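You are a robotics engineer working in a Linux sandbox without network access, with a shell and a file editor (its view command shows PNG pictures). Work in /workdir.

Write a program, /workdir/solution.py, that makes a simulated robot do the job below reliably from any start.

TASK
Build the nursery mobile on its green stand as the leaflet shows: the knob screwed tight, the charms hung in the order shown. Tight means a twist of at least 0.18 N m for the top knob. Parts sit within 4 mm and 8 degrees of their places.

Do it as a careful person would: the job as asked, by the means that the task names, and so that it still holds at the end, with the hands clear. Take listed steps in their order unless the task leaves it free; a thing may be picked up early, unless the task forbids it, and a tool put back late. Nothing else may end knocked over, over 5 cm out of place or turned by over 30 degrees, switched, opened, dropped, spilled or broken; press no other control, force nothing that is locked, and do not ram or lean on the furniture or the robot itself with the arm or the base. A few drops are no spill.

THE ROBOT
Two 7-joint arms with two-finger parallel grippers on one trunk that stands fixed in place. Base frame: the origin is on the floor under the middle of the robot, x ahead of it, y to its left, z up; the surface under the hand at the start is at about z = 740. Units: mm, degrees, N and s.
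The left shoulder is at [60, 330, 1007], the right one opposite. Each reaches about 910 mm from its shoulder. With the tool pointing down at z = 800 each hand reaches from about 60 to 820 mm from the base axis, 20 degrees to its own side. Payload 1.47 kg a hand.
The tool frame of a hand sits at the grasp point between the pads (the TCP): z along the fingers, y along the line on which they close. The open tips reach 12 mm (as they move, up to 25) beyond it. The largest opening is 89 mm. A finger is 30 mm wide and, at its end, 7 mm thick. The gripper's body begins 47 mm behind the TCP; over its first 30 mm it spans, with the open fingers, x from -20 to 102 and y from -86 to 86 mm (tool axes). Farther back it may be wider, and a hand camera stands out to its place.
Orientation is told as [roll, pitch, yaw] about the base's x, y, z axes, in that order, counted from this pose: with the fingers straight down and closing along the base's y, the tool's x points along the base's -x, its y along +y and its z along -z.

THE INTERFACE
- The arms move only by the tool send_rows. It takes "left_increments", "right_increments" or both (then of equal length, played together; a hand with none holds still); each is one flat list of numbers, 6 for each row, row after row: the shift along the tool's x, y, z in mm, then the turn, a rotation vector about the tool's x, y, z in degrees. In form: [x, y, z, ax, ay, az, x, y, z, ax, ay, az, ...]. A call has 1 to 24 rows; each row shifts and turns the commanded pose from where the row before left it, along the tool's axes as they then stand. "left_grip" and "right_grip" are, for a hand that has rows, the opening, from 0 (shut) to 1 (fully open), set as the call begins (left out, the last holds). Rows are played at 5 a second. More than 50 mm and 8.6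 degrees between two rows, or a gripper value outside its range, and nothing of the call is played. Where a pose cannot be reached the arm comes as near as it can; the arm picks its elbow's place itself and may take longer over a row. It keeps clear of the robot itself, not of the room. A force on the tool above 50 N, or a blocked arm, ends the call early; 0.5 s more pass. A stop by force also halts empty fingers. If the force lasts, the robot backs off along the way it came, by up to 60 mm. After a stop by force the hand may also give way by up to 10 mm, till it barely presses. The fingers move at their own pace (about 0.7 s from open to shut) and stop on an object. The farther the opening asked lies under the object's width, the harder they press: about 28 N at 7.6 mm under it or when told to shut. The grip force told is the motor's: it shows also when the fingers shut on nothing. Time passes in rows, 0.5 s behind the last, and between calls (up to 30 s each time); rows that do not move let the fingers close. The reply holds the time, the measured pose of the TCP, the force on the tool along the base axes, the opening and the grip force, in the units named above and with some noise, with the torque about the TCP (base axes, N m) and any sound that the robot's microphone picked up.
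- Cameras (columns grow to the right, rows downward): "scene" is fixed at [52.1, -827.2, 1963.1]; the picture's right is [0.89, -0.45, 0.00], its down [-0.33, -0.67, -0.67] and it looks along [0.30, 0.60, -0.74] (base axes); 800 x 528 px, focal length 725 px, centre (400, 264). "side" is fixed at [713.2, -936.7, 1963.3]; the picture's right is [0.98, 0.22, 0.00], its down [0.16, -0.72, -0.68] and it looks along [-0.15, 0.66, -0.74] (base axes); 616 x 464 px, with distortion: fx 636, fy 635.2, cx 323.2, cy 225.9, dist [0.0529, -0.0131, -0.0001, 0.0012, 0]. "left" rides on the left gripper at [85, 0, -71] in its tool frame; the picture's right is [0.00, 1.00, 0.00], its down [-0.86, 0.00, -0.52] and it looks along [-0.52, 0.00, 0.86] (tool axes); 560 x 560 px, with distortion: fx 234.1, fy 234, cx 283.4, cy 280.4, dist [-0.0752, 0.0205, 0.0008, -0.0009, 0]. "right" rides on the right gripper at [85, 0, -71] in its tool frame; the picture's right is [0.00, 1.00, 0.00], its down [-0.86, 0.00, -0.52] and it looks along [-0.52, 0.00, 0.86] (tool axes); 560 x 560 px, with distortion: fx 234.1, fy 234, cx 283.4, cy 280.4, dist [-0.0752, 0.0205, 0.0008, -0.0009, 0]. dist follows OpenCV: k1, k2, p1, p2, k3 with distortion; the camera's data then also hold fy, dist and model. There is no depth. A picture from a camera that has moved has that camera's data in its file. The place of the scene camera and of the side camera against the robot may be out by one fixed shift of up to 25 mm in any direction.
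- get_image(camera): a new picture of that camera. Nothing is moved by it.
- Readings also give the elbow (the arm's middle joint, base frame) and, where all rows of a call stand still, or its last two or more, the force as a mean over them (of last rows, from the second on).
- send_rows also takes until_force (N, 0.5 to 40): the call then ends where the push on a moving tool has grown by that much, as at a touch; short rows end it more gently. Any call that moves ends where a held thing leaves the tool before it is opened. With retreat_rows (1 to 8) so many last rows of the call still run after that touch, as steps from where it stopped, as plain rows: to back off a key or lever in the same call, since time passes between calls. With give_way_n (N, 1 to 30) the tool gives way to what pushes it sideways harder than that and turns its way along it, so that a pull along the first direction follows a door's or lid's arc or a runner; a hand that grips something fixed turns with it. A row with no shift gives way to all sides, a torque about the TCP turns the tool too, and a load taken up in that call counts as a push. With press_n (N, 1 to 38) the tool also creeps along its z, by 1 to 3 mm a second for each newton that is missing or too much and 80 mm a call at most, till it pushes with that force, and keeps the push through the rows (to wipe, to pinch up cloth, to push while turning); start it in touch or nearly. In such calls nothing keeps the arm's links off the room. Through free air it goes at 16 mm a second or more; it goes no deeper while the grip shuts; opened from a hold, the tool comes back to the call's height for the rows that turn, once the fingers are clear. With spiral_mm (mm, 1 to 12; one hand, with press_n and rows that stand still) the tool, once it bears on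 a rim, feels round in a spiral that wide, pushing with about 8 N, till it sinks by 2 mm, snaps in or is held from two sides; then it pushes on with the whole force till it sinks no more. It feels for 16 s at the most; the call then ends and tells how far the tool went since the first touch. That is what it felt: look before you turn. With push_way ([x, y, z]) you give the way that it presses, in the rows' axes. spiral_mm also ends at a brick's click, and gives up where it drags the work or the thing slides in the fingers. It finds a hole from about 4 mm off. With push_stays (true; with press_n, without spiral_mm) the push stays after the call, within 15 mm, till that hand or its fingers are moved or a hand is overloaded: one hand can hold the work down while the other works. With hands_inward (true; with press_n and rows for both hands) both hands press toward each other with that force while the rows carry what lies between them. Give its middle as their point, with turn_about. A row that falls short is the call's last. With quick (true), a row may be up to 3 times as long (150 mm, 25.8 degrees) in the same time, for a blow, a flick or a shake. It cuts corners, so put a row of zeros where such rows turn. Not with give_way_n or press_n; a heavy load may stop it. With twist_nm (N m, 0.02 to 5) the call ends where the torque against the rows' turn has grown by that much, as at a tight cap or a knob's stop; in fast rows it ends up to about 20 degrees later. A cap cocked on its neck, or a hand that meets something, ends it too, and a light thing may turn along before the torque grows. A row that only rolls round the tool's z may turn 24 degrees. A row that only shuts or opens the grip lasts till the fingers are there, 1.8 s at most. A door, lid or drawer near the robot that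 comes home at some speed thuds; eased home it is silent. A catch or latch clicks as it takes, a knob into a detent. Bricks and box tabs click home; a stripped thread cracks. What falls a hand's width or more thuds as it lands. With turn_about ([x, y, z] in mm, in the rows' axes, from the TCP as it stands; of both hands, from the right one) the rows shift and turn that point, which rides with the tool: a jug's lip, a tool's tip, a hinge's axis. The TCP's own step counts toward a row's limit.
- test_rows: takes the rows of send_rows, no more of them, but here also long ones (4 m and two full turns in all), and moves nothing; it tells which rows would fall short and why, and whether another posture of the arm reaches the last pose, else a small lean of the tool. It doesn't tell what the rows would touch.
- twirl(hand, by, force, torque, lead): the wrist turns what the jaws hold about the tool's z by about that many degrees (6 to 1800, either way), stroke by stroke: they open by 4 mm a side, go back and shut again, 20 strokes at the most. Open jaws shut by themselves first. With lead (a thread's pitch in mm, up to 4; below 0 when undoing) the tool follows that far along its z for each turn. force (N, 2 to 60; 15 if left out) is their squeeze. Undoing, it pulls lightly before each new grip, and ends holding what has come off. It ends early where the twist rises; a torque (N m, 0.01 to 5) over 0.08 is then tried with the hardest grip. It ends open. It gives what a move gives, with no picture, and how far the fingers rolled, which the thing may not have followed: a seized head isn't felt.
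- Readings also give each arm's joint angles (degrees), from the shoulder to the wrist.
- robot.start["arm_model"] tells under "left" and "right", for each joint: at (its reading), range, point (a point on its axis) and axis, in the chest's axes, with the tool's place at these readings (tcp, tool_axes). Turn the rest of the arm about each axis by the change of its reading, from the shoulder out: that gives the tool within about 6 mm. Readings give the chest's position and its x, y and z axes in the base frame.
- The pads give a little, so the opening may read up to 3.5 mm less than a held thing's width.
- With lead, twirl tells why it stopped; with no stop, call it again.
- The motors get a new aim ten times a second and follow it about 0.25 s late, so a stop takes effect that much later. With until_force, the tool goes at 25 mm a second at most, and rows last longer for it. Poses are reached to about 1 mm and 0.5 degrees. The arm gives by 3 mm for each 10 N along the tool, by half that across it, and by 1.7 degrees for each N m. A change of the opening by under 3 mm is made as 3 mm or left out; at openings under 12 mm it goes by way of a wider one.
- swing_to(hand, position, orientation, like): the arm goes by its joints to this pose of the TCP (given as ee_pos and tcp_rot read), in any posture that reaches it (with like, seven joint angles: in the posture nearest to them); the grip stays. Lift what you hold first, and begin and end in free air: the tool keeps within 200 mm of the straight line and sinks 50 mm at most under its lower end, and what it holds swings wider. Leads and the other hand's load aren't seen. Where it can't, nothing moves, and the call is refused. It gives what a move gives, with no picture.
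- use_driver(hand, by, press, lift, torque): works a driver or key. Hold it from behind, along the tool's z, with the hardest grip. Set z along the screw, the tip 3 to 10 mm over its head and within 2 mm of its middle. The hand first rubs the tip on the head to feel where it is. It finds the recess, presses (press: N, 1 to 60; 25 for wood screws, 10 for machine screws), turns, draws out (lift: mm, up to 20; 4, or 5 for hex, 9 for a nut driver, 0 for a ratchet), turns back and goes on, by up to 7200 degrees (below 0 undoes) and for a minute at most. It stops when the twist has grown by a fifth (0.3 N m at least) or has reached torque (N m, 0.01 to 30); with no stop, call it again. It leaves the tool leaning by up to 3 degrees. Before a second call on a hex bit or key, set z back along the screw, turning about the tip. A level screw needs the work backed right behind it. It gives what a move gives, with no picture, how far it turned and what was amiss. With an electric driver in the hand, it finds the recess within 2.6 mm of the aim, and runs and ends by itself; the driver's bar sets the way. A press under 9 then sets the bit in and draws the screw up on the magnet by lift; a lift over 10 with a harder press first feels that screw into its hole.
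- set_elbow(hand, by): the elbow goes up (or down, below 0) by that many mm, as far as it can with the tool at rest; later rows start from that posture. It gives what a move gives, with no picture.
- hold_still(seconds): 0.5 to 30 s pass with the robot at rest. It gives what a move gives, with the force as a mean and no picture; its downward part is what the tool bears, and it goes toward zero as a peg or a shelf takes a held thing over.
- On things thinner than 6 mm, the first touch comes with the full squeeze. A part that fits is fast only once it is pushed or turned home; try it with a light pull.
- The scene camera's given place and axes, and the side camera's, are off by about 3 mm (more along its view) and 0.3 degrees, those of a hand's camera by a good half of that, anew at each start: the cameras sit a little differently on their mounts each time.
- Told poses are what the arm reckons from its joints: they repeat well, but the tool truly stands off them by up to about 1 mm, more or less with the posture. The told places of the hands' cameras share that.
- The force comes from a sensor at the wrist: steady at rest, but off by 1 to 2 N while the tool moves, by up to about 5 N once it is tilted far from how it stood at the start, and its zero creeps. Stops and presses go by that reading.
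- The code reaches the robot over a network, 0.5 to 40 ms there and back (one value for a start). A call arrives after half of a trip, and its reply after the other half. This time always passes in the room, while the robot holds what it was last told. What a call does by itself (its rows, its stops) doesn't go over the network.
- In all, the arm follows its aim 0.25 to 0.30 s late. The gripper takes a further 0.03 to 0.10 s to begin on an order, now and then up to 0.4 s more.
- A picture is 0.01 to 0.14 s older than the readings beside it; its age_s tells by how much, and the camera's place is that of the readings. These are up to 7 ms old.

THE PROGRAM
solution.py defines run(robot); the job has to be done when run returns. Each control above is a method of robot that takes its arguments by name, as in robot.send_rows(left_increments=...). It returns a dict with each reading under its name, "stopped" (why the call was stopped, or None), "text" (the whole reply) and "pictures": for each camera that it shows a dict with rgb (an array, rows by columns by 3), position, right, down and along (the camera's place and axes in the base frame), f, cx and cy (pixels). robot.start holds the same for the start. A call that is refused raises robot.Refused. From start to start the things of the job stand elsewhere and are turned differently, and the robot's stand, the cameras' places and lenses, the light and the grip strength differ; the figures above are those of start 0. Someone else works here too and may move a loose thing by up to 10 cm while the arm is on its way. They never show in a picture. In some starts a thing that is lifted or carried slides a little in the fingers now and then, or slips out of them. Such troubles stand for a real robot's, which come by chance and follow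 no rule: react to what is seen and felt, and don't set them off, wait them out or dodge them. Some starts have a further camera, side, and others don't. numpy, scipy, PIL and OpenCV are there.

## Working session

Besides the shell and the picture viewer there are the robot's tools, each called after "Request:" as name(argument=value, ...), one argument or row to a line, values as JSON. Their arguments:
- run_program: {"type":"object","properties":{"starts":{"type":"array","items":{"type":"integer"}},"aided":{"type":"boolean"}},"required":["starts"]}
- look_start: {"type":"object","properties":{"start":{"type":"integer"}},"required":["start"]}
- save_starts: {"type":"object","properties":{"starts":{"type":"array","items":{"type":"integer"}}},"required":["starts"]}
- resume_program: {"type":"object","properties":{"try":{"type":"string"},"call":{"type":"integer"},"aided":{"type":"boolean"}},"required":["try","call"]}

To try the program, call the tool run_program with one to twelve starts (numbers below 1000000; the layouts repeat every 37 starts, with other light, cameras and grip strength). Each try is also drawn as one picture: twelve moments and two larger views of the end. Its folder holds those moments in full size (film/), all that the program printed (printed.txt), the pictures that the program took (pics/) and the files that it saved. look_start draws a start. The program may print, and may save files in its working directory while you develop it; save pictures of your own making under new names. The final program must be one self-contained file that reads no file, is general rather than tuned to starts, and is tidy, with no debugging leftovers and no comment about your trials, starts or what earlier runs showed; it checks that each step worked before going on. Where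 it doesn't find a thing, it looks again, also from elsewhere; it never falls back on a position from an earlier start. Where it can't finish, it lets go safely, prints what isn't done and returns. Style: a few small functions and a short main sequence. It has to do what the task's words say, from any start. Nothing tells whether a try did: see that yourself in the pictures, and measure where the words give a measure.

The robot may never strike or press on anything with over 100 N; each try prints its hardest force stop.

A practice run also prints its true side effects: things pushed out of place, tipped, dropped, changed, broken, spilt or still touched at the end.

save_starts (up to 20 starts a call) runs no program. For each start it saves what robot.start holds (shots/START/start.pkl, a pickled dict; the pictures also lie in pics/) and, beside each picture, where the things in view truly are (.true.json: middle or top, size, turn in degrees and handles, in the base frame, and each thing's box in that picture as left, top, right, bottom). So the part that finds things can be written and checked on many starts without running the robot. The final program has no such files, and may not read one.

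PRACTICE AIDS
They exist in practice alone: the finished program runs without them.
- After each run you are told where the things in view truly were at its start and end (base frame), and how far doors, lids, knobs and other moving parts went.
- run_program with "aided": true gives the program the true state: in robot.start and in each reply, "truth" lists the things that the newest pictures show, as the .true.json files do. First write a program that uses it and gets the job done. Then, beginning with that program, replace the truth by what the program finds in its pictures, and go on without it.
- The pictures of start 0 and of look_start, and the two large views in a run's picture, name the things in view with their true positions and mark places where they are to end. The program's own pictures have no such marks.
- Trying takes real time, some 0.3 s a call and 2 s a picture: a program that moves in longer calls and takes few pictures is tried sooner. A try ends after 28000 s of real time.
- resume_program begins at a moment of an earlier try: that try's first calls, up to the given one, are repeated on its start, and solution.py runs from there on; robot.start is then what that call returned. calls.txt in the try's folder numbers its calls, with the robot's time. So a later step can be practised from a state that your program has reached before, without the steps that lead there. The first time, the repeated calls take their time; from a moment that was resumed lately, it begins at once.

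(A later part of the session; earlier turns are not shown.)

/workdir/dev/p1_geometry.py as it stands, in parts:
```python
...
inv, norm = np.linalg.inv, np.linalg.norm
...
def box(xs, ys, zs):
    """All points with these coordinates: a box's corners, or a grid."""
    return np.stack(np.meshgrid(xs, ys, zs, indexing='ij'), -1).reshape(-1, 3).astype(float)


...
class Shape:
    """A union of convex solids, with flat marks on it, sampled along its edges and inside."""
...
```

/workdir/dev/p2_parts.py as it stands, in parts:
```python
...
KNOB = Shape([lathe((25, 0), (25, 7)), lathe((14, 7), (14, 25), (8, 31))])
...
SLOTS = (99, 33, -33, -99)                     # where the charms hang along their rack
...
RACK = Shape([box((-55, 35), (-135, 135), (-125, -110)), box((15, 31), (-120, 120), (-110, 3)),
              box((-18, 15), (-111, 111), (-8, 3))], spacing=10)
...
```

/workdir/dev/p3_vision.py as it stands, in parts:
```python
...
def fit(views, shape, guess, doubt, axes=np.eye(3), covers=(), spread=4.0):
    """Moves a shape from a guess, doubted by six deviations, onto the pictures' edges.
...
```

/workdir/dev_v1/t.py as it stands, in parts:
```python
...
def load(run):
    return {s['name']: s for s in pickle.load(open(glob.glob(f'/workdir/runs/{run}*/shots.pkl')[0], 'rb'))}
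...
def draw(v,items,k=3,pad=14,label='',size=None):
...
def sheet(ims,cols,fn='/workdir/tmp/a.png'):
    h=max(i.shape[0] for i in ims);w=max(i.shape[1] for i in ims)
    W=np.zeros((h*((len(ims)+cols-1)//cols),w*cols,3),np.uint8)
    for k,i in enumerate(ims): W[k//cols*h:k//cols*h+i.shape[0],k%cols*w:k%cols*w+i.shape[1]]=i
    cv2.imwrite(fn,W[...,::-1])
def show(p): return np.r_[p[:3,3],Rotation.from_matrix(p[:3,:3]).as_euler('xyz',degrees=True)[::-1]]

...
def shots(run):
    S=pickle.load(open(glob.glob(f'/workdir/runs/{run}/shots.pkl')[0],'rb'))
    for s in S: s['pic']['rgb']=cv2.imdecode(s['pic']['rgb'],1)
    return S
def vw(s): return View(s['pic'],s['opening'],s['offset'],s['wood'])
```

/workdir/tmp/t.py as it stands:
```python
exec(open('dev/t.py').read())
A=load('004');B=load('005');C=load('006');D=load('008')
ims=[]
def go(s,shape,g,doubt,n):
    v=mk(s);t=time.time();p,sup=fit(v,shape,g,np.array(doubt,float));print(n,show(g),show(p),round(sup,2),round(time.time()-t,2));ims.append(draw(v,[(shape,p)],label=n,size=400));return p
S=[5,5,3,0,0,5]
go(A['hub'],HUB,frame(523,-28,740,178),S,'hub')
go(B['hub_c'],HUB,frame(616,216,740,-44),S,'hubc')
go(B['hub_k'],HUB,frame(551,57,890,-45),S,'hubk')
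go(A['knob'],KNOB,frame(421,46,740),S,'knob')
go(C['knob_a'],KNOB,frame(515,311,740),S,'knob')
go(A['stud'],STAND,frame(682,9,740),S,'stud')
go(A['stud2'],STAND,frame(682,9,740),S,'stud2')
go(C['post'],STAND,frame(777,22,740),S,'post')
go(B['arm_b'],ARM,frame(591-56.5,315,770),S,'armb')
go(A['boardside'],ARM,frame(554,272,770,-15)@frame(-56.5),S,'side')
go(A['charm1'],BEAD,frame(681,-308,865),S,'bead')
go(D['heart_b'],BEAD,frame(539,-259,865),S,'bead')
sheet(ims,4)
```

```bash
cd /workdir && ls runs/017_start37 && grep -nE "c(29|3[0-9])[0-9] " runs/017_start37/log.txt | cut -c1-230 | head -70
```

```text
calls.txt
film
film.png
log.txt
pics
printed.txt
shots.pkl
solution.py
85: 580.0 c290   load #66 arm w 12.0 sup 0.92 d [-0.7  0.1 -0.6 -0.1 -0.6  1.1]
86: 586.4 c295   lower -1.2
87: 590.8 c300   refit #67 arm score 0.88 [501.3   4.3 912.3  12.2   2.5   1.3] d [0.5 0.4 0.4 0.2 2.5 1.5]
88: 590.8 c300  plan arm [454.7 453.  770.  -11.8  -0.    0. ] left proper lean 0 twist -27 cpu 0.0
89: 598.7 c304   refit #68 arm score 0.71 [454.8 452.8 770.  -12.   -0.    0. ] d [ 0.1 -0.2 -0.  -0.2 -0.   0. ]
90: 608.3 c308   refit #69 arm score 0.92 [453.7 452.4 770.  -12.    0.    0. ] d [-1.  -0.6 -0.   0.1  0.   0. ]
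91: 615.6 c313   grip left w 12.0 of 12 at [494.7 443.9 788.8 -12.1   0.4 179.9] slope [0 0]
92: 620.5 c316     SOUND ['heard: thud, thud']
93: 621.6 c317 TROUBLE #69 ('FIXTURE arm at [ 487.  302. 1000.]',) ['build', 'fit_arm', 'fetch'] last match 0.92
94: 643.4 c331     set_elbow left {'hand': 'left', 'by': 200} [ 510.3   69.7 1090.3] F [-1.1, -0.4, -0.6] w 0.0 J [-62  13 103 102 -24  70  46] 
95: 645.9 c333     send_rows left {} [ 351.   309.7 1097.7] F [-0.7, -0.5, -0.2] w 0.0 J [-103   62  144  128  -37  102   42] stopped in row 10 (left hand): the arm was blocked (forearm on something outside); the com
96: 645.9 c333 TROUBLE #75 ('the left hand met something on its way',) ['take_stock', 'survey', 'park', 'travel'] last match 0.92
97: 648.3 c334     send_rows left {} [ 347.1  312.7 1100.2] F [-0.7, -0.5, -0.5] w 0.0 J [-103   62  144  128  -37  103   42] stopped in row 2 (left hand): the arm was blocked (forearm on something outside); the comm
98: 648.3 c334 TROUBLE #75 ('the left hand met something on its way',) ['back_off', 'park', 'travel'] last match 0.92
99: 650.0 c335     send_rows left {} [ 343.9  313.2 1102.1] F [-0.5, -0.3, -0.3] w 0.0 J [-104   62  145  128  -36  103   41] stopped in row 2 (left hand): the arm was blocked (forearm on something outside); the comm
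100: 650.0 c335 TROUBLE #75 ('the left hand met something on its way',) ['back_off', 'park', 'travel'] last match 0.92
101: 652.7 c336     send_rows left {} [ 344.5  314.  1105.7] F [-0.5, -0.4, -0.3] w 0.0 J [-104   62  145  128  -36  103   41] stopped in row 2 (left hand): the arm was blocked (forearm on something outside); the comm
102: 652.7 c336 TROUBLE #75 ('the left hand met something on its way',) ['back_off', 'park', 'travel'] last match 0.92
103: 663.6 c342     send_rows left {} [ 386.2  320.7 1105.2] F [-0.7, -0.6, -0.5] w 0.0 J [-104   62  143  128  -43   97   40] stopped in row 3 (left hand): the arm was blocked (forearm on something outside); the comm
104: 663.6 c342 TROUBLE #77 ('the left hand met something on its way',) ['take_stock', 'survey', 'travel'] last match 0.92
105: 665.4 c343     send_rows left {} [ 379.1  321.  1107.2] F [-0.3, -0.6, -0.5] w 0.0 J [-105   62  144  128  -42   98   39] stopped in row 2 (left hand): the arm was blocked (forearm on something outside); the comm
106: 665.4 c343 TROUBLE #77 ('the left hand met something on its way',) ['back_off', 'park', 'travel'] last match 0.92
107: 667.3 c344     send_rows left {} [ 373.8  321.6 1108.7] F [-0.6, -0.3, -0.7] w 0.0 J [-106   62  144  128  -41   98   38] stopped in row 2 (left hand): the arm was blocked (forearm on something outside); the comm
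108: 667.3 c344 TROUBLE #77 ('the left hand met something on its way',) ['back_off', 'park', 'travel'] last match 0.92
109: 669.5 c345     send_rows left {} [ 367.5  323.6 1110.2] F [-0.6, -0.8, -0.5] w 0.0 J [-107   62  145  128  -40   99   37] stopped in row 2 (left hand): the arm was blocked; the commanded pose is now the measured 
110: 669.5 c345 TROUBLE #77 ('the left hand met something on its way',) ['back_off', 'park', 'travel'] last match 0.92
111: 680.0 c351     send_rows left {} [ 403.1  328.7 1110.1] F [-0.5, -0.3, -0.8] w 0.0 J [-107   61  143  128  -45   93   36] stopped in row 3 (left hand): the arm was blocked (forearm on something outside); the comm
112: 680.0 c351 TROUBLE #79 ('the left hand met something on its way',) ['take_stock', 'survey', 'travel'] last match 0.92
113: 683.0 c352     send_rows left {} [ 399.3  331.2 1115.5] F [-1.0, -0.9, -0.2] w 0.0 J [-107   61  143  128  -44   94   36] stopped in row 2 (left hand): the arm was blocked (forearm on something outside); the comm
114: 683.0 c352 TROUBLE #79 ('the left hand met something on its way',) ['back_off', 'park', 'travel'] last match 0.92
115: 685.3 c353     send_rows left {} [ 402.4  333.  1117.5] F [-0.9, -0.4, -0.4] w 0.0 J [-107   61  143  127  -44   93   35] stopped in row 2 (left hand): the arm was blocked; the commanded pose is now the measured 
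116: 685.3 c353 TROUBLE #79 ('the left hand met something on its way',) ['back_off', 'park', 'travel'] last match 0.92
117: 687.1 c354     send_rows left {} [ 390.8  332.1 1119. ] F [-0.7, -0.7, -0.6] w 0.0 J [-108   62  145  128  -43   95   35] stopped in row 2 (left hand): the arm was blocked (forearm on something outside); the comm
118: 687.1 c354 TROUBLE #79 ('the left hand met something on its way',) ['back_off', 'park', 'travel'] last match 0.92
119: 699.9 c360     send_rows left {} [ 393.1  330.8 1122.4] F [-0.5, -0.6, -0.7] w 0.0 J [-108   62  145  128  -43   94   34] stopped in row 3 (left hand): the arm was blocked (forearm on something outside); the comm
120: 699.9 c360 TROUBLE #81 ('the left hand met something on its way',) ['take_stock', 'survey', 'travel'] last match 0.92
121: 702.3 c361     send_rows left {} [ 393.4  330.7 1124.2] F [-0.8, -0.5, -1.1] w 0.0 J [-108   62  145  128  -43   94   34] stopped in row 2 (left hand): the arm was blocked (forearm on something outside); the comm
122: 702.3 c361 TROUBLE #81 ('the left hand met something on its way',) ['back_off', 'park', 'travel'] last match 0.92
123: 704.2 c362     send_rows left {} [ 387.2  331.2 1123.5] F [-0.7, -0.7, -1.0] w 0.0 J [-109   62  146  128  -42   95   33] stopped in row 2 (left hand): the arm was blocked (forearm on something outside); the comm
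124: 704.2 c362 TROUBLE #81 ('the left hand met something on its way',) ['back_off', 'park', 'travel'] last match 0.92
125: 706.6 c363     send_rows left {} [ 388.   331.8 1124.2] F [-0.3, 0.1, 0.2] w 0.0 J [-109   62  146  128  -42   94   34] stopped in row 2 (left hand): the arm was blocked; the commanded pose is now the measured 
126: 706.6 c363 TROUBLE #81 ('the left hand met something on its way',) ['back_off', 'park', 'travel'] last match 0.92
127: 707.1 c364     send_rows right {} [ 355.5 -389.4 1098.3] F [-0.1, -0.2, 0.0] w 29.5 J [ -3 -38  -6 130  -3  84  -9] stopped in row 1 (left hand): the arm was blocked; the commanded pose is now the measured 
128: 707.1 c364 TROUBLE #81 ('the right hand met something on its way',) ['take_stock', 'survey', 'travel'] last match 0.92
129: 708.4 c365     send_rows left {} [ 381.5  332.5 1122.5] F [-0.7, -0.7, -0.9] w 0.0 J [-110   62  146  128  -42   96   33] stopped in row 2 (left hand): the arm was blocked; the commanded pose is now the measured 
130: 708.4 c365 TROUBLE #81 ('the left hand met something on its way',) ['back_off', 'park', 'travel'] last match 0.92
131: 709.8 c366     send_rows left {} [ 381.7  333.4 1122.2] F [-0.3, -0.5, -0.7] w 0.0 J [-114   60  147  128  -39   93   31] stopped in row 1 (left hand): the arm was blocked; the commanded pose is now the measured 
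132: 709.8 c366 TROUBLE #81 ('the left hand met something on its way',) ['back_off', 'park', 'travel'] last match 0.92
133: 710.8 c367     send_rows left {} [ 359.3  351.  1118.2] F [-0.6, -0.6, -0.4] w 0.0 J [-116   62  148  129  -38   97   31] stopped in row 3 (left hand): the arm was blocked (forearm on something outside); the comm
134: 710.8 c367 TROUBLE #81 ('the left hand met something on its way',) ['back_off', 'park', 'travel'] last match 0.92
135: 724.1 c374     send_rows left {} [ 405.9  354.5 1109.3] F [0.2, -0.9, -1.0] w 0.0 J [-118   59  144  131  -42   86   30] stopped in row 4 (left hand): the arm was blocked (forearm on something outside); the comm
136: 724.1 c374 TROUBLE #83 ('the left hand met something on its way',) ['take_stock', 'survey', 'travel'] last match 0.92
137: 725.9 c375     send_rows left {} [ 372.1  372.1 1107.1] F [-0.5, -0.4, -0.7] w 0.0 J [-123   60  146  131  -38   91   26] stopped in row 3 (left hand): the arm was blocked; the commanded pose is now the measured 
138: 725.9 c375 TROUBLE #83 ('the left hand met something on its way',) ['back_off', 'park', 'travel'] last match 0.92
139: 728.8 c377     set_elbow left {'hand': 'left', 'by': 200} [ 279.9  420.4 1099.9] F [-0.2, -0.4, -0.5] w 0.0 J [-173   49  164  132  -12   96   -5] 
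140: 740.6 c384     set_elbow left {'hand': 'left', 'by': 200} [ 620.   380.5 1090.4] F [-0.3, -0.8, -1.0] w 0.0 J [-142   16  136  132  -19   10    8] 
141: 743.6 c387     set_elbow left {'hand': 'left', 'by': 200} [ 510.   379.1 1090.8] F [-0.6, -0.5, -0.5] w 0.0 J [-162   18  158  118   -6   64   -1] 
142: 753.4 c394     set_elbow left {'hand': 'left', 'by': 200} [ 281.   420.  1098.8] F [-0.5, -0.5, -0.3] w 0.0 J [-166   51  160  132  -16   97   -1] 
143: 753.4 c394   search arm 6 views 0.77 [703. 387. 749.]
144: 767.9 c396     set_elbow left {'hand': 'left', 'by': 200} [ 689.1  435.3 1030.4] F [-0.8, -0.7, -0.8] w 0.0 J [-170  -22  155   85   11   60   -6] 
```

```bash
cd /workdir && sed -n 300,345p runs/017_start37/calls.txt | cut -c1-220; cat runs/017_start37/printed.txt | tail -30
```

```text
300 590.8 s get_image
301 594.7 s send_rows
302 595.7 s send_rows
303 598.7 s send_rows
304 598.7 s get_image
305 601.2 s send_rows
306 607.5 s send_rows
307 608.3 s send_rows
308 608.3 s get_image
309 609.5 s send_rows
310 612.0 s send_rows
311 612.8 s send_rows
312 614.6 s send_rows
313 615.6 s send_rows
314 617.9 s send_rows
315 619.3 s send_rows
316 620.5 s send_rows
317 621.6 s send_rows
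318 623.9 s send_rows
319 627.5 s send_rows
320 627.5 s get_image
321 630.1 s send_rows
322 630.1 s get_image
323 632.5 s send_rows
324 635.2 s send_rows
325 635.2 s get_image
326 637.0 s send_rows
327 637.0 s get_image
328 640.6 s send_rows
329 640.6 s get_image
330 642.4 s send_rows
331 643.4 s set_elbow
332 643.4 s get_image
333 645.9 s send_rows
334 648.3 s send_rows
335 650.0 s send_rows
336 652.7 s send_rows
337 656.1 s send_rows
338 656.1 s get_image
339 658.7 s send_rows
340 658.7 s get_image
341 661.7 s send_rows
342 663.6 s send_rows
343 665.4 s send_rows
344 667.3 s send_rows
345 669.5 s send_rows
FIXTURE hub at [543.  34. 995.]
FIXTURE arm at [ 466.  148. 1000.]
FIXTURE arm at [ 494.  330. 1001.]
FIXTURE arm at [ 487.  302. 1000.]
the left hand met something on its way
the left hand met something on its way
the left hand met something on its way
the left hand met something on its way
the right hand met something on its way
the left hand met something on its way
FIXTURE knob at [643. 242. 999.]
the knob is not where it should be
not done: the knob is not in its place
not done: the heart is not in its place
not done: the moon is not in its place
not done: the cloud is not in its place
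not done: the star is not in its place
not done: the knob is not tight
```

```bash
cd /workdir && grep -nE "J \[|HANDOVER|TROUBLE|plan|SHORT" runs/017_start37/log.txt | sed -E 's/F \[[^]]*\]//' | cut -c1-170 | head -42; python3 - <<'E'
import pickle
s=pickle.load(open('/workdir/shots/0/start.pkl','rb'))
import pprint
pprint.pprint(s['arm_model']['left'],width=200)
E
```

```text
1:   4.4 c2     swing_to right  [ 509.8 -329.4 1090.1]  w 88.8 J [ -1 -18   1 119   0  63   0] 
2:   9.0 c4     swing_to left  [ 509.9  329.5 1090.1]  w 88.8 J [  0 -18   0 119   0  63   0] 
7:  31.0 c22  plan hub [653.2  81.7 740.   61.   -0.    0. ] left proper lean 15 twist -8 cpu 0.1
12:  76.8 c38 TROUBLE #9 ('FIXTURE hub at [543.  34. 995.]',) ['build', 'fit_hub', 'fetch'] last match 0.99
14: 131.6 c59     set_elbow left {'hand': 'left', 'by': 200} [ 394.1   48.1 1028.8]  w 0.0 J [  5 -23  31 130  15  55 -12] 
19: 134.3 c62  plan hub [564.2  35.8 754.4 117.7   0.3  30.7] left proper lean 1 twist 56 cpu 0.1
23: 188.4 c77     send_rows left {'until_force': 3.5} [ 475.2 -270.1  775.1]  w 55.9 J [ 41  52  17  85 -49  20  46] stopped in row 13 (left hand): the force on the tool 
27: 207.7 c89  plan hub [ 481.1 -275.1  741.1   45.     0.     0. ] right proper lean 0 twist 38 cpu 0.0
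32: 259.5 c112     send_rows right {'until_force': 3.5} [484.4   0.5 917.1]  w 55.9 J [ 22  16  18 106  -6  58  33] stopped in row 23 (right hand): the force on the tool 
35: 264.1 c117  plan arm [424.5 306.1 770.  -11.9   0.   -0. ] left proper lean 0 twist -7 cpu 0.2
36: 268.9 c119     set_elbow right {'hand': 'right', 'by': 200} [ 280.1 -420.1 1098.9]  w 73.9 J [ -9 -47  -8 133  -6  94 -14] 
42: 310.2 c146     send_rows left {'until_force': 3.5} [493.3 -59.2 930.8]  w 12.0 J [ 23  25  24  92 -11  66 -32] stopped in row 12 (left hand): the force on the tool ch
45: 314.5 c151  plan arm [434.6 355.2 770.  -11.9  -0.   -0. ] left proper lean 0 twist -14 cpu 0.0
50: 341.8 c166 TROUBLE #35 ('FIXTURE arm at [ 466.  148. 1000.]',) ['build', 'fit_arm', 'fetch'] last match 0.92
52: 385.9 c185     set_elbow left {'hand': 'left', 'by': 200} [ 344.4  280.4 1030.7]  w 0.0 J [ -8 -54  13 151  13  67 -12] 
53: 388.6 c188     set_elbow left {'hand': 'left', 'by': 200} [ 281.2  145.1 1030.2]  w 0.0 J [ 30 -53   7 152   8  66  -7] 
57: 390.6 c191  plan arm [ 507.7  150.6  758.5 -177.2    9.3    0.1] right proper lean 9 twist 127 cpu 0.0
58: 400.9 c193     set_elbow left {'hand': 'left', 'by': 200} [ 280.2  421.1 1098.6]  w 0.0 J [ -9 -47  -8 133  -5  94 -15] 
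63: 435.9 c214     send_rows right {'until_force': 3.5} [425.   -9.8 946.1]  w 12.0 J [  26    4   16  116   -2   59 -146] stopped in row 6 (right hand): the force on the
67: 442.8 c220  plan arm [443.8 404.3 770.  -11.9  -0.   -0. ] left proper lean 0 twist -21 cpu 0.0
72: 474.6 c236 TROUBLE #51 ('FIXTURE arm at [ 494.  330. 1001.]',) ['build', 'fit_arm', 'fetch'] last match 0.89
77: 522.0 c259  plan arm [700.2 311.4 747.2 147.5  -3.4 -88.7] left PINCH lean 20 twist -46 cpu 0.3
80: 545.7 c270  HANDOVER left begins
83: 572.4 c285  HANDOVER left done
88: 590.8 c300  plan arm [454.7 453.  770.  -11.8  -0.    0. ] left proper lean 0 twist -27 cpu 0.0
93: 621.6 c317 TROUBLE #69 ('FIXTURE arm at [ 487.  302. 1000.]',) ['build', 'fit_arm', 'fetch'] last match 0.92
94: 643.4 c331     set_elbow left {'hand': 'left', 'by': 200} [ 510.3   69.7 1090.3]  w 0.0 J [-62  13 103 102 -24  70  46] 
95: 645.9 c333     send_rows left {} [ 351.   309.7 1097.7]  w 0.0 J [-103   62  144  128  -37  102   42] stopped in row 10 (left hand): the arm was blocked (forearm on s
96: 645.9 c333 TROUBLE #75 ('the left hand met something on its way',) ['take_stock', 'survey', 'park', 'travel'] last match 0.92
97: 648.3 c334     send_rows left {} [ 347.1  312.7 1100.2]  w 0.0 J [-103   62  144  128  -37  103   42] stopped in row 2 (left hand): the arm was blocked (forearm on so
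98: 648.3 c334 TROUBLE #75 ('the left hand met something on its way',) ['back_off', 'park', 'travel'] last match 0.92
99: 650.0 c335     send_rows left {} [ 343.9  313.2 1102.1]  w 0.0 J [-104   62  145  128  -36  103   41] stopped in row 2 (left hand): the arm was blocked (forearm on so
100: 650.0 c335 TROUBLE #75 ('the left hand met something on its way',) ['back_off', 'park', 'travel'] last match 0.92
101: 652.7 c336     send_rows left {} [ 344.5  314.  1105.7]  w 0.0 J [-104   62  145  128  -36  103   41] stopped in row 2 (left hand): the arm was blocked (forearm on s
102: 652.7 c336 TROUBLE #75 ('the left hand met something on its way',) ['back_off', 'park', 'travel'] last match 0.92
103: 663.6 c342     send_rows left {} [ 386.2  320.7 1105.2]  w 0.0 J [-104   62  143  128  -43   97   40] stopped in row 3 (left hand): the arm was blocked (forearm on s
104: 663.6 c342 TROUBLE #77 ('the left hand met something on its way',) ['take_stock', 'survey', 'travel'] last match 0.92
105: 665.4 c343     send_rows left {} [ 379.1  321.  1107.2]  w 0.0 J [-105   62  144  128  -42   98   39] stopped in row 2 (left hand): the arm was blocked (forearm on s
106: 665.4 c343 TROUBLE #77 ('the left hand met something on its way',) ['back_off', 'park', 'travel'] last match 0.92
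107: 667.3 c344     send_rows left {} [ 373.8  321.6 1108.7]  w 0.0 J [-106   62  144  128  -41   98   38] stopped in row 2 (left hand): the arm was blocked (forearm on s
108: 667.3 c344 TROUBLE #77 ('the left hand met something on its way',) ['back_off', 'park', 'travel'] last match 0.92
109: 669.5 c345     send_rows left {} [ 367.5  323.6 1110.2]  w 0.0 J [-107   62  145  128  -40   99   37] stopped in row 2 (left hand): the arm was blocked; the commande
{'at': [68.26, -33.4, -49.37, 120.96, -24.9, 82.99, -152.69],
 'axis': [[0.0, 0.0, -1.0], [0.9289, 0.3704, 0.0], [0.2039, -0.5113, -0.8349], [0.3702, 0.8297, -0.4177], [-0.8821, 0.455, 0.1222], [0.4585, 0.8887, 0.0002], [0.0001, -0.0003, 1.0]],
 'point': [[60.0, 330.0, 0.0], [60.0, 330.0, 0.0], [0.3, 479.8, 244.6], [47.8, 468.1, 263.4], [372.5, 337.3, 291.4], [372.5, 337.3, 291.4], [440.1, 302.4, 194.3]],
 'range': [[-175.0, 175.0], [-116.0, 118.0], [-175.0, 175.0], [-3.0, 181.0], [-175.0, 175.0], [-95.0, 178.0], [-175.0, 175.0]],
 'slides': [False, False, False, False, False, False, False],
 'tcp': [440.1, 302.5, 44.5],
 'tool_axes': [[-1.0, -0.0003, 0.0001], [-0.0003, 1.0, 0.0003], [-0.0001, 0.0003, -1.0]]}
```

```bash
cd /workdir && tail -22 runs/017_start37/log.txt | sed -E 's/F \[[^]]*\]//' | cut -c1-190; echo; grep -nE "knob|HANDOVER" runs/017_start49/log.txt | grep -v stock | sed -E 's/F \[[^]]*\]//' | cut -c1-190 | head -30
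```

```text
 850.8 c451  plan knob [655.8 258.7 740.   -0.5  -0.   -0. ] left proper lean 0 twist 6 cpu 0.1
 859.0 c455   refit #100 knob score 0.74 [654.6 257.8 740.   -0.5   0.   -0. ] d [-1.2 -0.9  0.   0.   0.  -0. ]
 862.0 c457     set_elbow left {'hand': 'left', 'by': 200} [654.9 258.6 987.5]  w 49.7 J [-154  -27  154   80   12   76   -1] 
 869.3 c460   refit #101 knob score 0.79 [654.9 257.2 740.   -0.5   0.   -0. ] d [ 0.3 -0.6  0.  -0.   0.   0. ]
 880.6 c471   grip left w 27.6 of 28 at [654.6 257.8 773.7  -0.8   0.  179.9] slope [0 0]
 885.3 c474     SOUND ['heard: thud']
 886.7 c475 TROUBLE #101 ('FIXTURE knob at [643. 242. 999.]',) ['build', 'start_knob', 'fetch'] last match 0.79
 890.8 c477     set_elbow left {'hand': 'left', 'by': 200} [ 279.   419.4 1098.2]  w 0.0 J [-170   50  162  132  -14   96   -3] 
 899.5 c483     set_elbow right {'hand': 'right', 'by': 200} [ 279.3 -419.6 1099.2]  w 29.5 J [-21 -46  -1 133   0  94 -22] 
 903.1 c485     set_elbow left {'hand': 'left', 'by': 200} [ 619.9  381.  1090.9]  w 0.0 J [-144   15  138  133  -18   10    7] 
 916.2 c494     set_elbow left {'hand': 'left', 'by': 200} [ 280.3  419.7 1100.4]  w 0.0 J [-175   49  165  132  -11   96   -6] 
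 916.2 c494   search knob 6 views 0.76 [653. 239. 739.] 0.21 [482.   3. 929.]
 931.3 c498     set_elbow left {'hand': 'left', 'by': 200} [ 511.5  342.6 1028.5]  w 0.0 J [-144   20  146  128  -15   54   12] 
 935.8 c503   search knob 4 views 0.59 [650. 241. 750.] 0.09 [484.   1. 929.]
 935.8 c503  LOCATE #111 knob [650.  241.2 749.5 -12.2 -43.6 161.9]
 935.8 c503  stock stand [483   2 740  11] hub [483   2 890  11] arm [480  20 913 102] arm [ 464   -4  911 -165] arm [500   6 912  11] arm [485 -16 911 -79] knob [650 241 750 -12] heart [ 66
 935.8 c503  plan knob [650.  241.2 749.5 -12.2 -43.6 161.9] left PINCH lean 0 twist -29 cpu 0.2
 952.3 c507   refit #112 knob score 0.39 [648.4 241.5 748.6 -12.  -43.6 161.9] d [-1.8  0.2 -0.5 -0.1  0.   0.1]
 952.3 c507 TROUBLE #112 ('the knob is not where it should be',) ['fetch', 'fetch', 'pick', 'sight'] last match 0.38
 964.8 c511     set_elbow left {'hand': 'left', 'by': 200} [ 279.9  421.  1097.5]  w 77.3 J [-175   49  164  133  -11   95   -7] 
 964.8 c511 END
 964.8 c511 cpu 149 s, 113 pictures, elbow y 571

7:  29.5 c22  plan knob [401.5 118.8 740.    0.1   0.    0. ] left proper lean 0 twist 2 cpu 0.1
8:  51.0 c25   refit #8 knob score 0.75 [402.8 116.1 740.    0.1   0.    0. ] d [ 1.3 -2.7  0.  -0.   0.   0. ]
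9:  62.0 c30   refit #9 knob score 0.84 [403.  115.6 740.    0.1   0.    0. ] d [ 0.1 -0.5  0.  -0.   0.   0. ]
12:  78.0 c42 TROUBLE #9 ('FIXTURE knob at [460. 116. 999.]',) ['build', 'set_stand', 'fetch'] last match 0.84
13: 102.8 c57   search knob 6 views 0.83 [459. 121. 742.] 0.06 [471.   8. 925.]
15: 128.7 c66   search knob 4 views 0.65 [460. 124. 750.] 0.06 [471.   8. 928.]
16: 128.7 c66  LOCATE #19 knob [459.6 123.6 749.7 -84.2 -42.8 167. ]
19: 128.7 c66  plan knob [459.6 123.6 749.7 -84.2 -42.8 167. ] right PINCH lean 0 twist 28 cpu 1.2
21: 155.2 c73   refit #20 knob score 0.73 [459.4 124.2 747.  -85.5 -42.8 167. ] d [-2.3 -0.2  1.6  0.9 -0.2 -0.9]
23: 165.2 c82  LAYDOWN knob [ 509.4 -207.4  767.7  139.5  -42.8  167. ]
25: 197.0 c97   search knob 4 views 0.64 [ 506. -201.  749.] 0.07 [470.  11. 926.]
26: 197.0 c97  LOCATE #24 knob [ 506.3 -200.7  749.1  -51.4  -35.9  160.4]
27: 197.0 c97  plan knob [ 506.3 -200.7  749.1  -51.4  -35.9  160.4] right PINCH lean 0 twist 81 cpu 0.3
28: 214.6 c102   refit #25 knob score 0.73 [ 505.7 -198.5  749.1  -47.8  -35.9  160.4] d [-1.7 -0.5 -1.5 -2.7  1.   2.1]
30: 223.6 c110  LAYDOWN knob [ 486.6 -229.5  768.7  177.2  -35.9  160.4]
32: 254.9 c125   search knob 4 views 0.63 [ 483. -223.  750.] 0.03 [472.   7. 924.]
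33: 254.9 c125  LOCATE #29 knob [ 482.6 -223.1  750.5 -142.6  -43.8  171.6]
34: 254.9 c125  plan knob [ 482.6 -223.1  750.5 -142.6  -43.8  171.6] right PINCH lean 0 twist 11 cpu 0.2
35: 270.0 c129   refit #30 knob score 0.73 [ 483.7 -222.9  747.7 -147.   -43.8  171.6] d [-2.6 -0.7  1.2  3.1 -0.4 -3. ]
37: 281.0 c139  LAYDOWN knob [ 508.1 -233.   767.7  123.   -43.8  171.6]
39: 315.9 c157   search knob 4 views 0.62 [ 508. -225.  751.] 0.08 [470.  12. 924.]
40: 315.9 c157  LOCATE #34 knob [ 508.1 -225.4  751.2  -99.1  -44.5  166.3]
41: 315.9 c157  plan knob [ 508.1 -225.4  751.2  -99.1  -44.5  166.3] right PINCH lean 0 twist 49 cpu 0.3
42: 332.9 c161   refit #35 knob score 0.69 [ 510.6 -221.8  751.2  -93.3  -44.5  166.3] d [-2.9 -1.1 -3.2 -4.   1.1  4. ]
44: 342.0 c169  LAYDOWN knob [ 508.4 -233.2  767.4  131.7  -44.5  166.3]
46: 375.4 c185   search knob 4 views 0.61 [ 506. -221.  750.] 0.08 [468.  12. 923.]
47: 375.4 c185  LOCATE #39 knob [ 506.1 -221.5  749.8  -74.3  -39.6  158. ]
48: 375.4 c185 TROUBLE #39 ('no hand can bring the knob to its place',) ['build', 'set_stand', 'fetch', 'fetch'] last match 0.06
51: 408.1 c202   search knob 6 views 0.81 [ 505. -224.  742.] 0.06 [470.   7. 924.]
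53: 434.9 c211   search knob 4 views 0.61 [ 508. -223.  750.] 0.07 [469.  13. 925.]
```

```bash
cd /workdir && grep -nE "knob|HANDOVER" runs/017_start49/log.txt | grep -v stock | sed -E 's/F \[[^]]*\]//' | cut -c1-190 | tail -22 | head -12; cat > tmp/k1.py <<'E'
exec(open('/workdir/dev/t.py').read())
ims=[]
for run,idx in (('017_start37',[108,109,110,111,112]),('017_start49',[16,17,18,19,20])):
    S=shots(run)
    pose=[p for n,p,m in S[idx[-1]]['things'] if n=='knob'][0]
    for i in idx:
        v=vw(S[i]); ims.append(draw(v,[(KNOB,pose)],size=230,pad=22,label=f'{run[-2:]} {i}'))
        t=S[i]['truth']
        t=t.get('things',t) if isinstance(t,dict) else t
    print([x for x in t if 'knob' in x['name']])
sheet(ims,5)
E
python3 tmp/k1.py
```

```text
127: 874.1 c486  HANDOVER right begins
128: 890.8 c493   refit #108 knob score 0.34 [ 565.4   -5.8 1074.2 -139.7  -37.4   68.2] d [ 1.8 -0.4  5.2 17.1  8.3  0.2]
129: 890.8 c493 TROUBLE #108 ('the knob is not where it should be',) ['fetch', 'fetch', 'hand_over', 'sight'] last match 0.34
131: 918.5 c511  HANDOVER right begins
132: 935.3 c519   refit #116 knob score 0.32 [ 566.2   -6.3 1076.  -153.9  -35.    74.2] d [ 1.7  0.   4.9 11.5 -1.7 -2.6]
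133: 935.3 c519 TROUBLE #116 ('the knob is not where it should be',) ['fetch', 'fetch', 'hand_over', 'sight'] last match 0.30
135: 964.9 c537  HANDOVER right begins
136: 980.9 c544   refit #124 knob score 0.34 [ 565.9   -5.1 1075.4 -162.7   -2.3   75.6] d [  1.4  -0.2   5.5 -22.2  -3.4  -2.6]
137: 980.9 c544 TROUBLE #124 ('the knob is not where it should be',) ['fetch', 'fetch', 'hand_over', 'sight'] last match 0.33
139:1009.9 c562  HANDOVER right begins
140:1028.1 c571   refit #132 knob score 0.38 [ 566.7   -6.7 1075.6 -149.9   -7.1   73.6] d [  1.2   0.1   4.6 -14.6   8.5  -3. ]
141:1028.1 c571 TROUBLE #132 ('the knob is not where it should be',) ['fetch', 'fetch', 'hand_over', 'sight'] last match 0.31
[{'name': 'top knob', 'centre': [652.0, 239.0, 756.0], 'size': [50.0, 50.0, 31.0], 'yaw': 132.0, 'tilt': 0, 'foot_top_z': [740.0, 771.0]}]
[{'name': 'top knob', 'centre': [459.0, 120.0, 756.0], 'size': [50.0, 50.0, 31.0], 'yaw': 44.0, 'tilt': 0, 'foot_top_z': [740.0, 771.0]}]
```

View /workdir/tmp/a.png

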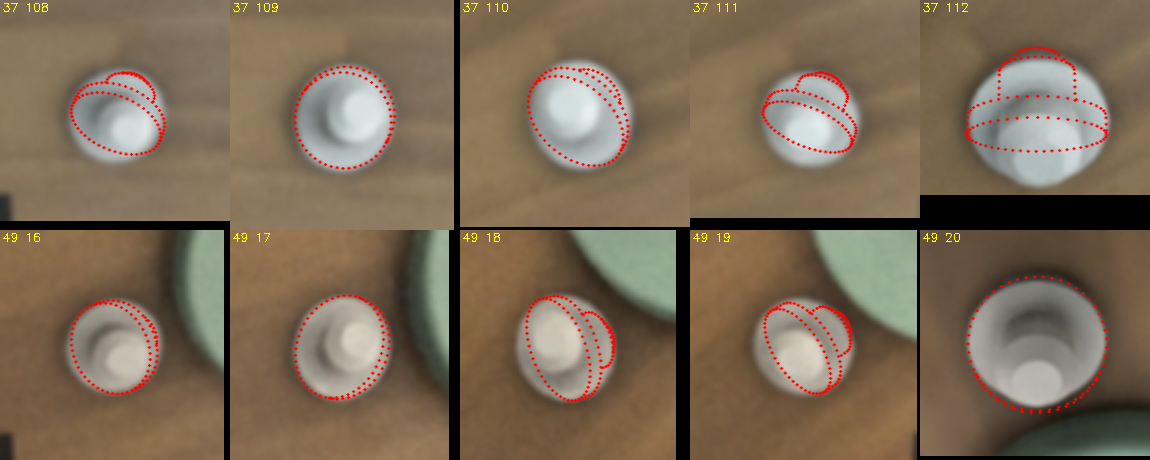

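```bash
cd /workdir && grep -nE "heart|search|TROUBLE" runs/017_start46/log.txt | grep -v stock | sed -E 's/F \[[^]]*\]//' | cut -c1-170 | tail -22; python3 - <<'E'
import pickle
I=pickle.load(open('/workdir/tmp/index.pkl','rb')) if __import__('os').path.exists('/workdir/tmp/index.pkl') else None
print(type(I))
E
cat tmp/v2.py | head -50; ls runs | grep 016
```

```text
112: 874.8 c432  LOCATE #104 heart [ 624.5 -137.   757.4  121.5   87.    76.9]
114: 874.8 c432 TROUBLE #104 ('no hand can get at the heart',) ['hang_charm', 'fetch', 'fetch', 'plan_pick'] last match 0.21
115: 906.2 c447   search heart 6 views 0.26 [ 596. -187.  749.] 0.18 [628. -75. 796.]
116: 923.5 c455   search heart 4 views 0.57 [ 625. -137.  758.] 0.27 [ 599. -177.  768.]
117: 923.5 c455  LOCATE #114 heart [ 624.7 -136.9  758.5  -27.4   88.   -72.2]
119: 923.5 c455 TROUBLE #114 ('no hand can get at the heart',) ['hang_charm', 'fetch', 'fetch', 'plan_pick'] last match 0.55
120: 953.0 c470   search heart 6 views 0.22 [ 599. -180.  763.]
121: 970.5 c478   search heart 4 views 0.57 [ 625. -137.  758.] 0.28 [ 599. -180.  763.]
122: 970.5 c478  LOCATE #124 heart [ 624.7 -137.1  758.4  145.5  -86.6   79.2]
124: 970.5 c478 TROUBLE #124 ('no hand can get at the heart',) ['hang_charm', 'fetch', 'fetch', 'plan_pick'] last match 0.38
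125:1001.5 c493   search heart 6 views 0.22 [ 570. -159.  761.] 0.16 [641. -74. 796.]
126:1018.3 c501   search heart 4 views 0.55 [ 625. -137.  758.] 0.26 [ 578. -166.  767.]
127:1018.3 c501  LOCATE #134 heart [ 624.7 -137.2  757.7  151.7  -86.4   73. ]
129:1018.3 c501 TROUBLE #134 ('no hand can get at the heart',) ['hang_charm', 'fetch', 'fetch', 'plan_pick'] last match 0.26
130:1048.9 c516   search heart 6 views 0.23 [ 572. -161.  767.]
131:1064.2 c524   search heart 4 views 0.57 [ 624. -137.  758.] 0.25 [ 577. -164.  758.]
132:1064.2 c524  LOCATE #144 heart [ 624.5 -137.2  758.2  115.9   85.    71.4]
134:1064.2 c524 TROUBLE #144 ('no hand can get at the heart',) ['hang_charm', 'fetch', 'fetch', 'plan_pick'] last match 0.34
135:1096.0 c539   search heart 6 views 0.22 [ 600. -186.  773.]
136:1112.4 c547   search heart 4 views 0.59 [ 625. -137.  759.] 0.25 [ 599. -176.  770.]
137:1112.4 c547  LOCATE #154 heart [ 624.9 -136.7  758.7  -14.6   87.2  -59.2]
139:1112.4 c547 TROUBLE #154 ('no hand can get at the heart',) ['hang_charm', 'fetch', 'fetch', 'plan_pick'] last match 0.58
<class 'NoneType'>
exec(open('/workdir/dev/t.py').read())
from multiprocessing import Pool
cv2.setNumThreads(1)
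TN={'arm':'mobile arm','knob':'top knob'}
def job(arg):
    n,k=arg
    S=shots(f'016_start{n}'); I=pickle.load(open(f'/workdir/runs/016_start{n}/index.pkl','rb'))
    name,spot,a,b=I[k]; V=[vw(s) for s in S[a:b]]
    known=[(nm,SH[nm],p) for nm,p,m in S[a]['things'] if p is not None]
    colour={'arm':'green','knob':'white'}.get(name,name)
    same=[(s,p) for nm,s,p in known if nm in {'green':('arm','stand','leaflet'),'white':('hub','leaflet','wall')}.get(colour,('leaflet',))]
    covers=[(s,p) for nm,s,p in known if nm not in('board','rack')]
    area=(spot[0]-250,spot[0]+250,spot[1]-250,spot[1]+250)
    t=time.time()
    f=colour_field(V,colour,same,area); G=tumbled_guesses(f,SH[name],area); t1=time.time()
    M=[match(V,SH[name],colour,g,[4,4,4,8,8,8],covers=covers) for g in G]; t2=time.time()
    if not M: return f'{n} {name} none',np.zeros((170,170,3),np.uint8)
    j=int(np.argmax([m[0] for m in M])); sc,p=M[j]
    c=np.vstack(SH[name].solids); mid=apply(p,(c.min(0)+c.max(0))/2)
    T=[x for s in S[a:b] for x in (s['truth'] or []) if x['name']==TN.get(name,name+' charm')]
    x=min(T,key=lambda x:norm(x['centre']-mid)) if T else None
    v=max(V,key=lambda v:len((v.outline(SH[name],p,covers) or [[]])[0]))
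    return f'{n} {name:5s} {sc:.2f} #{j:2d} mid {mid.round()} tilt {tilt_of(p):4.0f} low {apply(p,c)[:,2].min():.1f} | '+(f"err {(mid-x['centre']).round(1)} tilt {x['tilt']}" if x else '')+f' t {t1-t:.1f} {t2-t1:.1f}', draw(v,[(SH[name],p)],size=170,label=f'{n} {name} {sc:.2f}')
if __name__=='__main__':
    R=Pool(4).map(job,[(n,k) for n in range(1,7) for k in range(8)])
    for r in R: print(r[0])
    sheet([r[1] for r in R],8)
016_start1
016_start2
016_start3
016_start4
016_start5
016_start6
```

```bash
cd /workdir && nproc && python3 tmp/v2.py | grep -E "knob|hub"; cat > tmp/k2.py <<'E'
exec(open('/workdir/dev/t.py').read())
S=shots('017_start46')
ims=[]
for i in (101,102,103,104):
    T={n:p for n,p,m in S[i]['things']}
    v=vw(S[i]); ims.append(draw(v,[(RACK,T['rack'])],size=480,pad=12,label=f'{i}'))
print(show(T['rack']))
sheet(ims,2)
E
python3 tmp/k2.py; python3 - <<'E'
import json,glob
for f in glob.glob('/workdir/shots/9/pics/000_*.true.json')[:1]:
    for x in json.load(open(f))['things']: print({k:v for k,v in x.items() if k!='box'})
E
```

```text
2
1 knob  0.35 # 4 mid [624.  18. 947.] tilt  118 low 929.4 | err [ 3.7 -2.1  4.5] tilt 0 t 1.8 7.7
2 knob  0.30 #19 mid [337.  68. 748.] tilt  120 low 730.4 | err [-103.4   47.8 -195.1] tilt 0 t 1.6 9.2
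3 knob  0.29 #27 mid [343.  23. 764.] tilt   77 low 736.1 | err [-158.3  183.2 -179. ] tilt 0 t 1.6 9.2
4 knob  0.88 #29 mid [520. 304. 756.] tilt    0 low 740.6 | err [-0.1 -0.9  0.2] tilt 0 t 1.6 9.5
5 knob  0.26 # 2 mid [341. 270. 750.] tilt  159 low 732.9 | err [-219.7  130.3 -192.7] tilt 0 t 1.4 9.6
6 knob  0.93 # 5 mid [586. 226. 765.] tilt  122 low 748.6 | err [ 0.1 -0.5  0.5] tilt 121 t 1.2 9.5
[ 564.35 -239.45  865.     -7.26    0.      0.  ]
{'name': 'mobile stand', 'centre': [623.0, 58.0, 835.0], 'size': [150.0, 150.0, 189.0], 'yaw': 2.0, 'tilt': 0, 'foot_top_z': [740.0, 929.0]}
{'name': 'mobile hub', 'centre': [512.0, 189.0, 751.0], 'size': [56.0, 56.0, 22.0], 'yaw': -21.0, 'tilt': 0, 'foot_top_z': [740.0, 762.0]}
{'name': 'mobile arm', 'centre': [705.0, 429.0, 766.0], 'size': [127.0, 24.0, 29.0], 'yaw': -9.0, 'tilt': 0, 'foot_top_z': [752.0, 781.0]}
{'name': 'mobile arm', 'centre': [697.0, 380.0, 766.0], 'size': [127.0, 24.0, 29.0], 'yaw': -9.0, 'tilt': 0, 'foot_top_z': [752.0, 781.0]}
{'name': 'mobile arm', 'centre': [689.0, 330.0, 766.0], 'size': [127.0, 24.0, 29.0], 'yaw': -9.0, 'tilt': 0, 'foot_top_z': [752.0, 781.0]}
{'name': 'mobile arm', 'centre': [681.0, 281.0, 766.0], 'size': [127.0, 24.0, 29.0], 'yaw': -9.0, 'tilt': 0, 'foot_top_z': [752.0, 781.0]}
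{'name': 'star charm', 'centre': [561.0, -274.0, 828.0], 'size': [55.0, 16.0, 109.0], 'yaw': -97.0, 'tilt': 0, 'foot_top_z': [774.0, 883.0]}
{'name': 'cloud charm', 'centre': [578.0, -143.0, 832.0], 'size': [60.0, 16.0, 102.0], 'yaw': -97.0, 'tilt': 0, 'foot_top_z': [781.0, 883.0]}
{'name': 'moon charm', 'centre': [553.0, -339.0, 827.0], 'size': [39.0, 16.0, 112.0], 'yaw': -97.0, 'tilt': 0, 'foot_top_z': [771.0, 883.0]}
{'name': 'heart charm', 'centre': [569.0, -209.0, 827.0], 'size': [52.0, 16.0, 111.0], 'yaw': -97.0, 'tilt': 0, 'foot_top_z': [772.0, 883.0]}
{'name': 'top knob', 'centre': [491.0, 317.0, 756.0], 'size': [50.0, 50.0, 31.0], 'yaw': 116.0, 'tilt': 0, 'foot_top_z': [740.0, 771.0]}
{'name': 'charm stand', 'centre': [555.0, -240.0, 804.0], 'size': [90.0, 270.0, 128.0], 'yaw': 173.0, 'tilt': 0, 'foot_top_z': [740.0, 868.0]}
```

View /workdir/tmp/a.png

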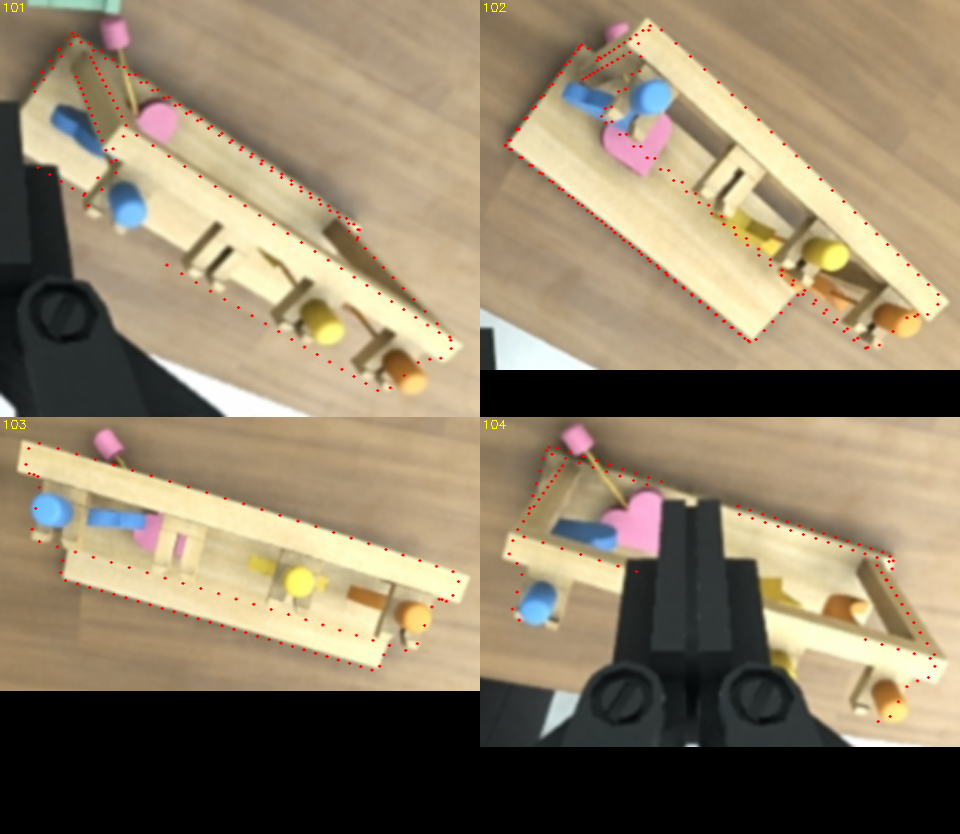

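```bash
cd /workdir && for d in runs/01[2347]_start*; do grep -hE "slipped|SOUND" $d/log.txt | grep -v FIXTURE | head -3 | cut -c1-140 | sed "s|^|$(basename $d) |"; done | grep -v "^017.*SOUND" | head -50
```

```text
013_start0  227.2 c132     SOUND ['heard: thud']
014_start11  284.1 c178 TROUBLE #37 ('the arm has slipped out of the fingers',) ['look_at', 'travel', 'move', 'send'] last match 0.89
014_start12  189.4 c125     SOUND ['heard: thud']
014_start12  189.4 c125 TROUBLE #24 ('the arm has slipped out of the fingers',) ['look_at', 'travel', 'move', 'send'] last match 0.87
014_start14  270.1 c161     SOUND ['heard: thud, thud']
014_start14  270.1 c161 TROUBLE #33 ('the arm has slipped out of the fingers',) ['look_at', 'travel', 'move', 'send'] last match 0.94
014_start16  554.5 c293 TROUBLE #50 ('the moon has slipped out of the fingers',) ['look_at', 'travel', 'move', 'send'] last match 0.95
014_start17  134.2 c75     SOUND ['heard: thud']
014_start17  134.2 c75 TROUBLE #20 ('the hub has slipped out of the fingers',) ['look_at', 'travel', 'move', 'send'] last match 1.00
014_start17  230.4 c132     SOUND ['heard: thud']
014_start8  306.5 c183     SOUND ['heard: thud']
014_start8  306.5 c183 TROUBLE #34 ('the knob has slipped out of the fingers',) ['look_at', 'travel', 'move', 'send'] last match 0.92
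017_start46  451.2 c278 TROUBLE #56 ('the knob has slipped out of the fingers',) ['fetch', 'travel', 'move', 'send'] last match 0.81
```

```bash
cd /workdir && cat > tmp/k2.py <<'E'
exec(open('/workdir/dev/t.py').read())
S=shots('017_start46')
def mkr(top=-113,x0=14,x1=30,yb=124,zb=-12,zt=0,yp=110):
    return Shape([box((-55, 35), (-135, 135), (-125, top)), box((x0, x1), (-yb, yb), (zb, zt)),
              *(box((x0, x1), (yp * s, yb * s), (top, zb)) for s in (-1, 1)),
              *(box((-18, x0), (y - 12, y + 12), (-8, 0)) for y in SLOTS)], spacing=4)
idx=(101,102,103,104,91,92,93,94)
V=[vw(S[i]) for i in idx]; T={n:p for n,p,m in S[101]['things']}
P=dict(top=-113,x0=14,x1=30,yb=124,zb=-12,zt=0,yp=110); pose=T['rack']
def sc(P):
    return fit(V[:4],mkr(**P),pose,[1,1,.5,0,0,.5],spread=2)[0]
best=sc(P)
for it in range(2):
  for k in P:
    for d in (-4,-2,2,4):
        Q=dict(P); Q[k]+=d
        s=sc(Q)
        if s>best+.003: best,P=s,Q
  print(best,P)
s,p=fit(V[:4],mkr(**P),pose,[1,1,.5,0,0,.5],spread=2); print(show(inv(pose)@p))
sheet([draw(v,[(mkr(**P),p)],size=440,pad=12) for v in V[:4]],2)
E
python3 tmp/k2.py
```

```text
0.830703012912482 {'top': -117, 'x0': 14, 'x1': 30, 'yb': 124, 'zb': -10, 'zt': 0, 'yp': 108}
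0.830703012912482 {'top': -117, 'x0': 14, 'x1': 30, 'yb': 124, 'zb': -10, 'zt': 0, 'yp': 108}
[ 1.69 -0.66  0.95  0.36 -0.   -0.  ]
```

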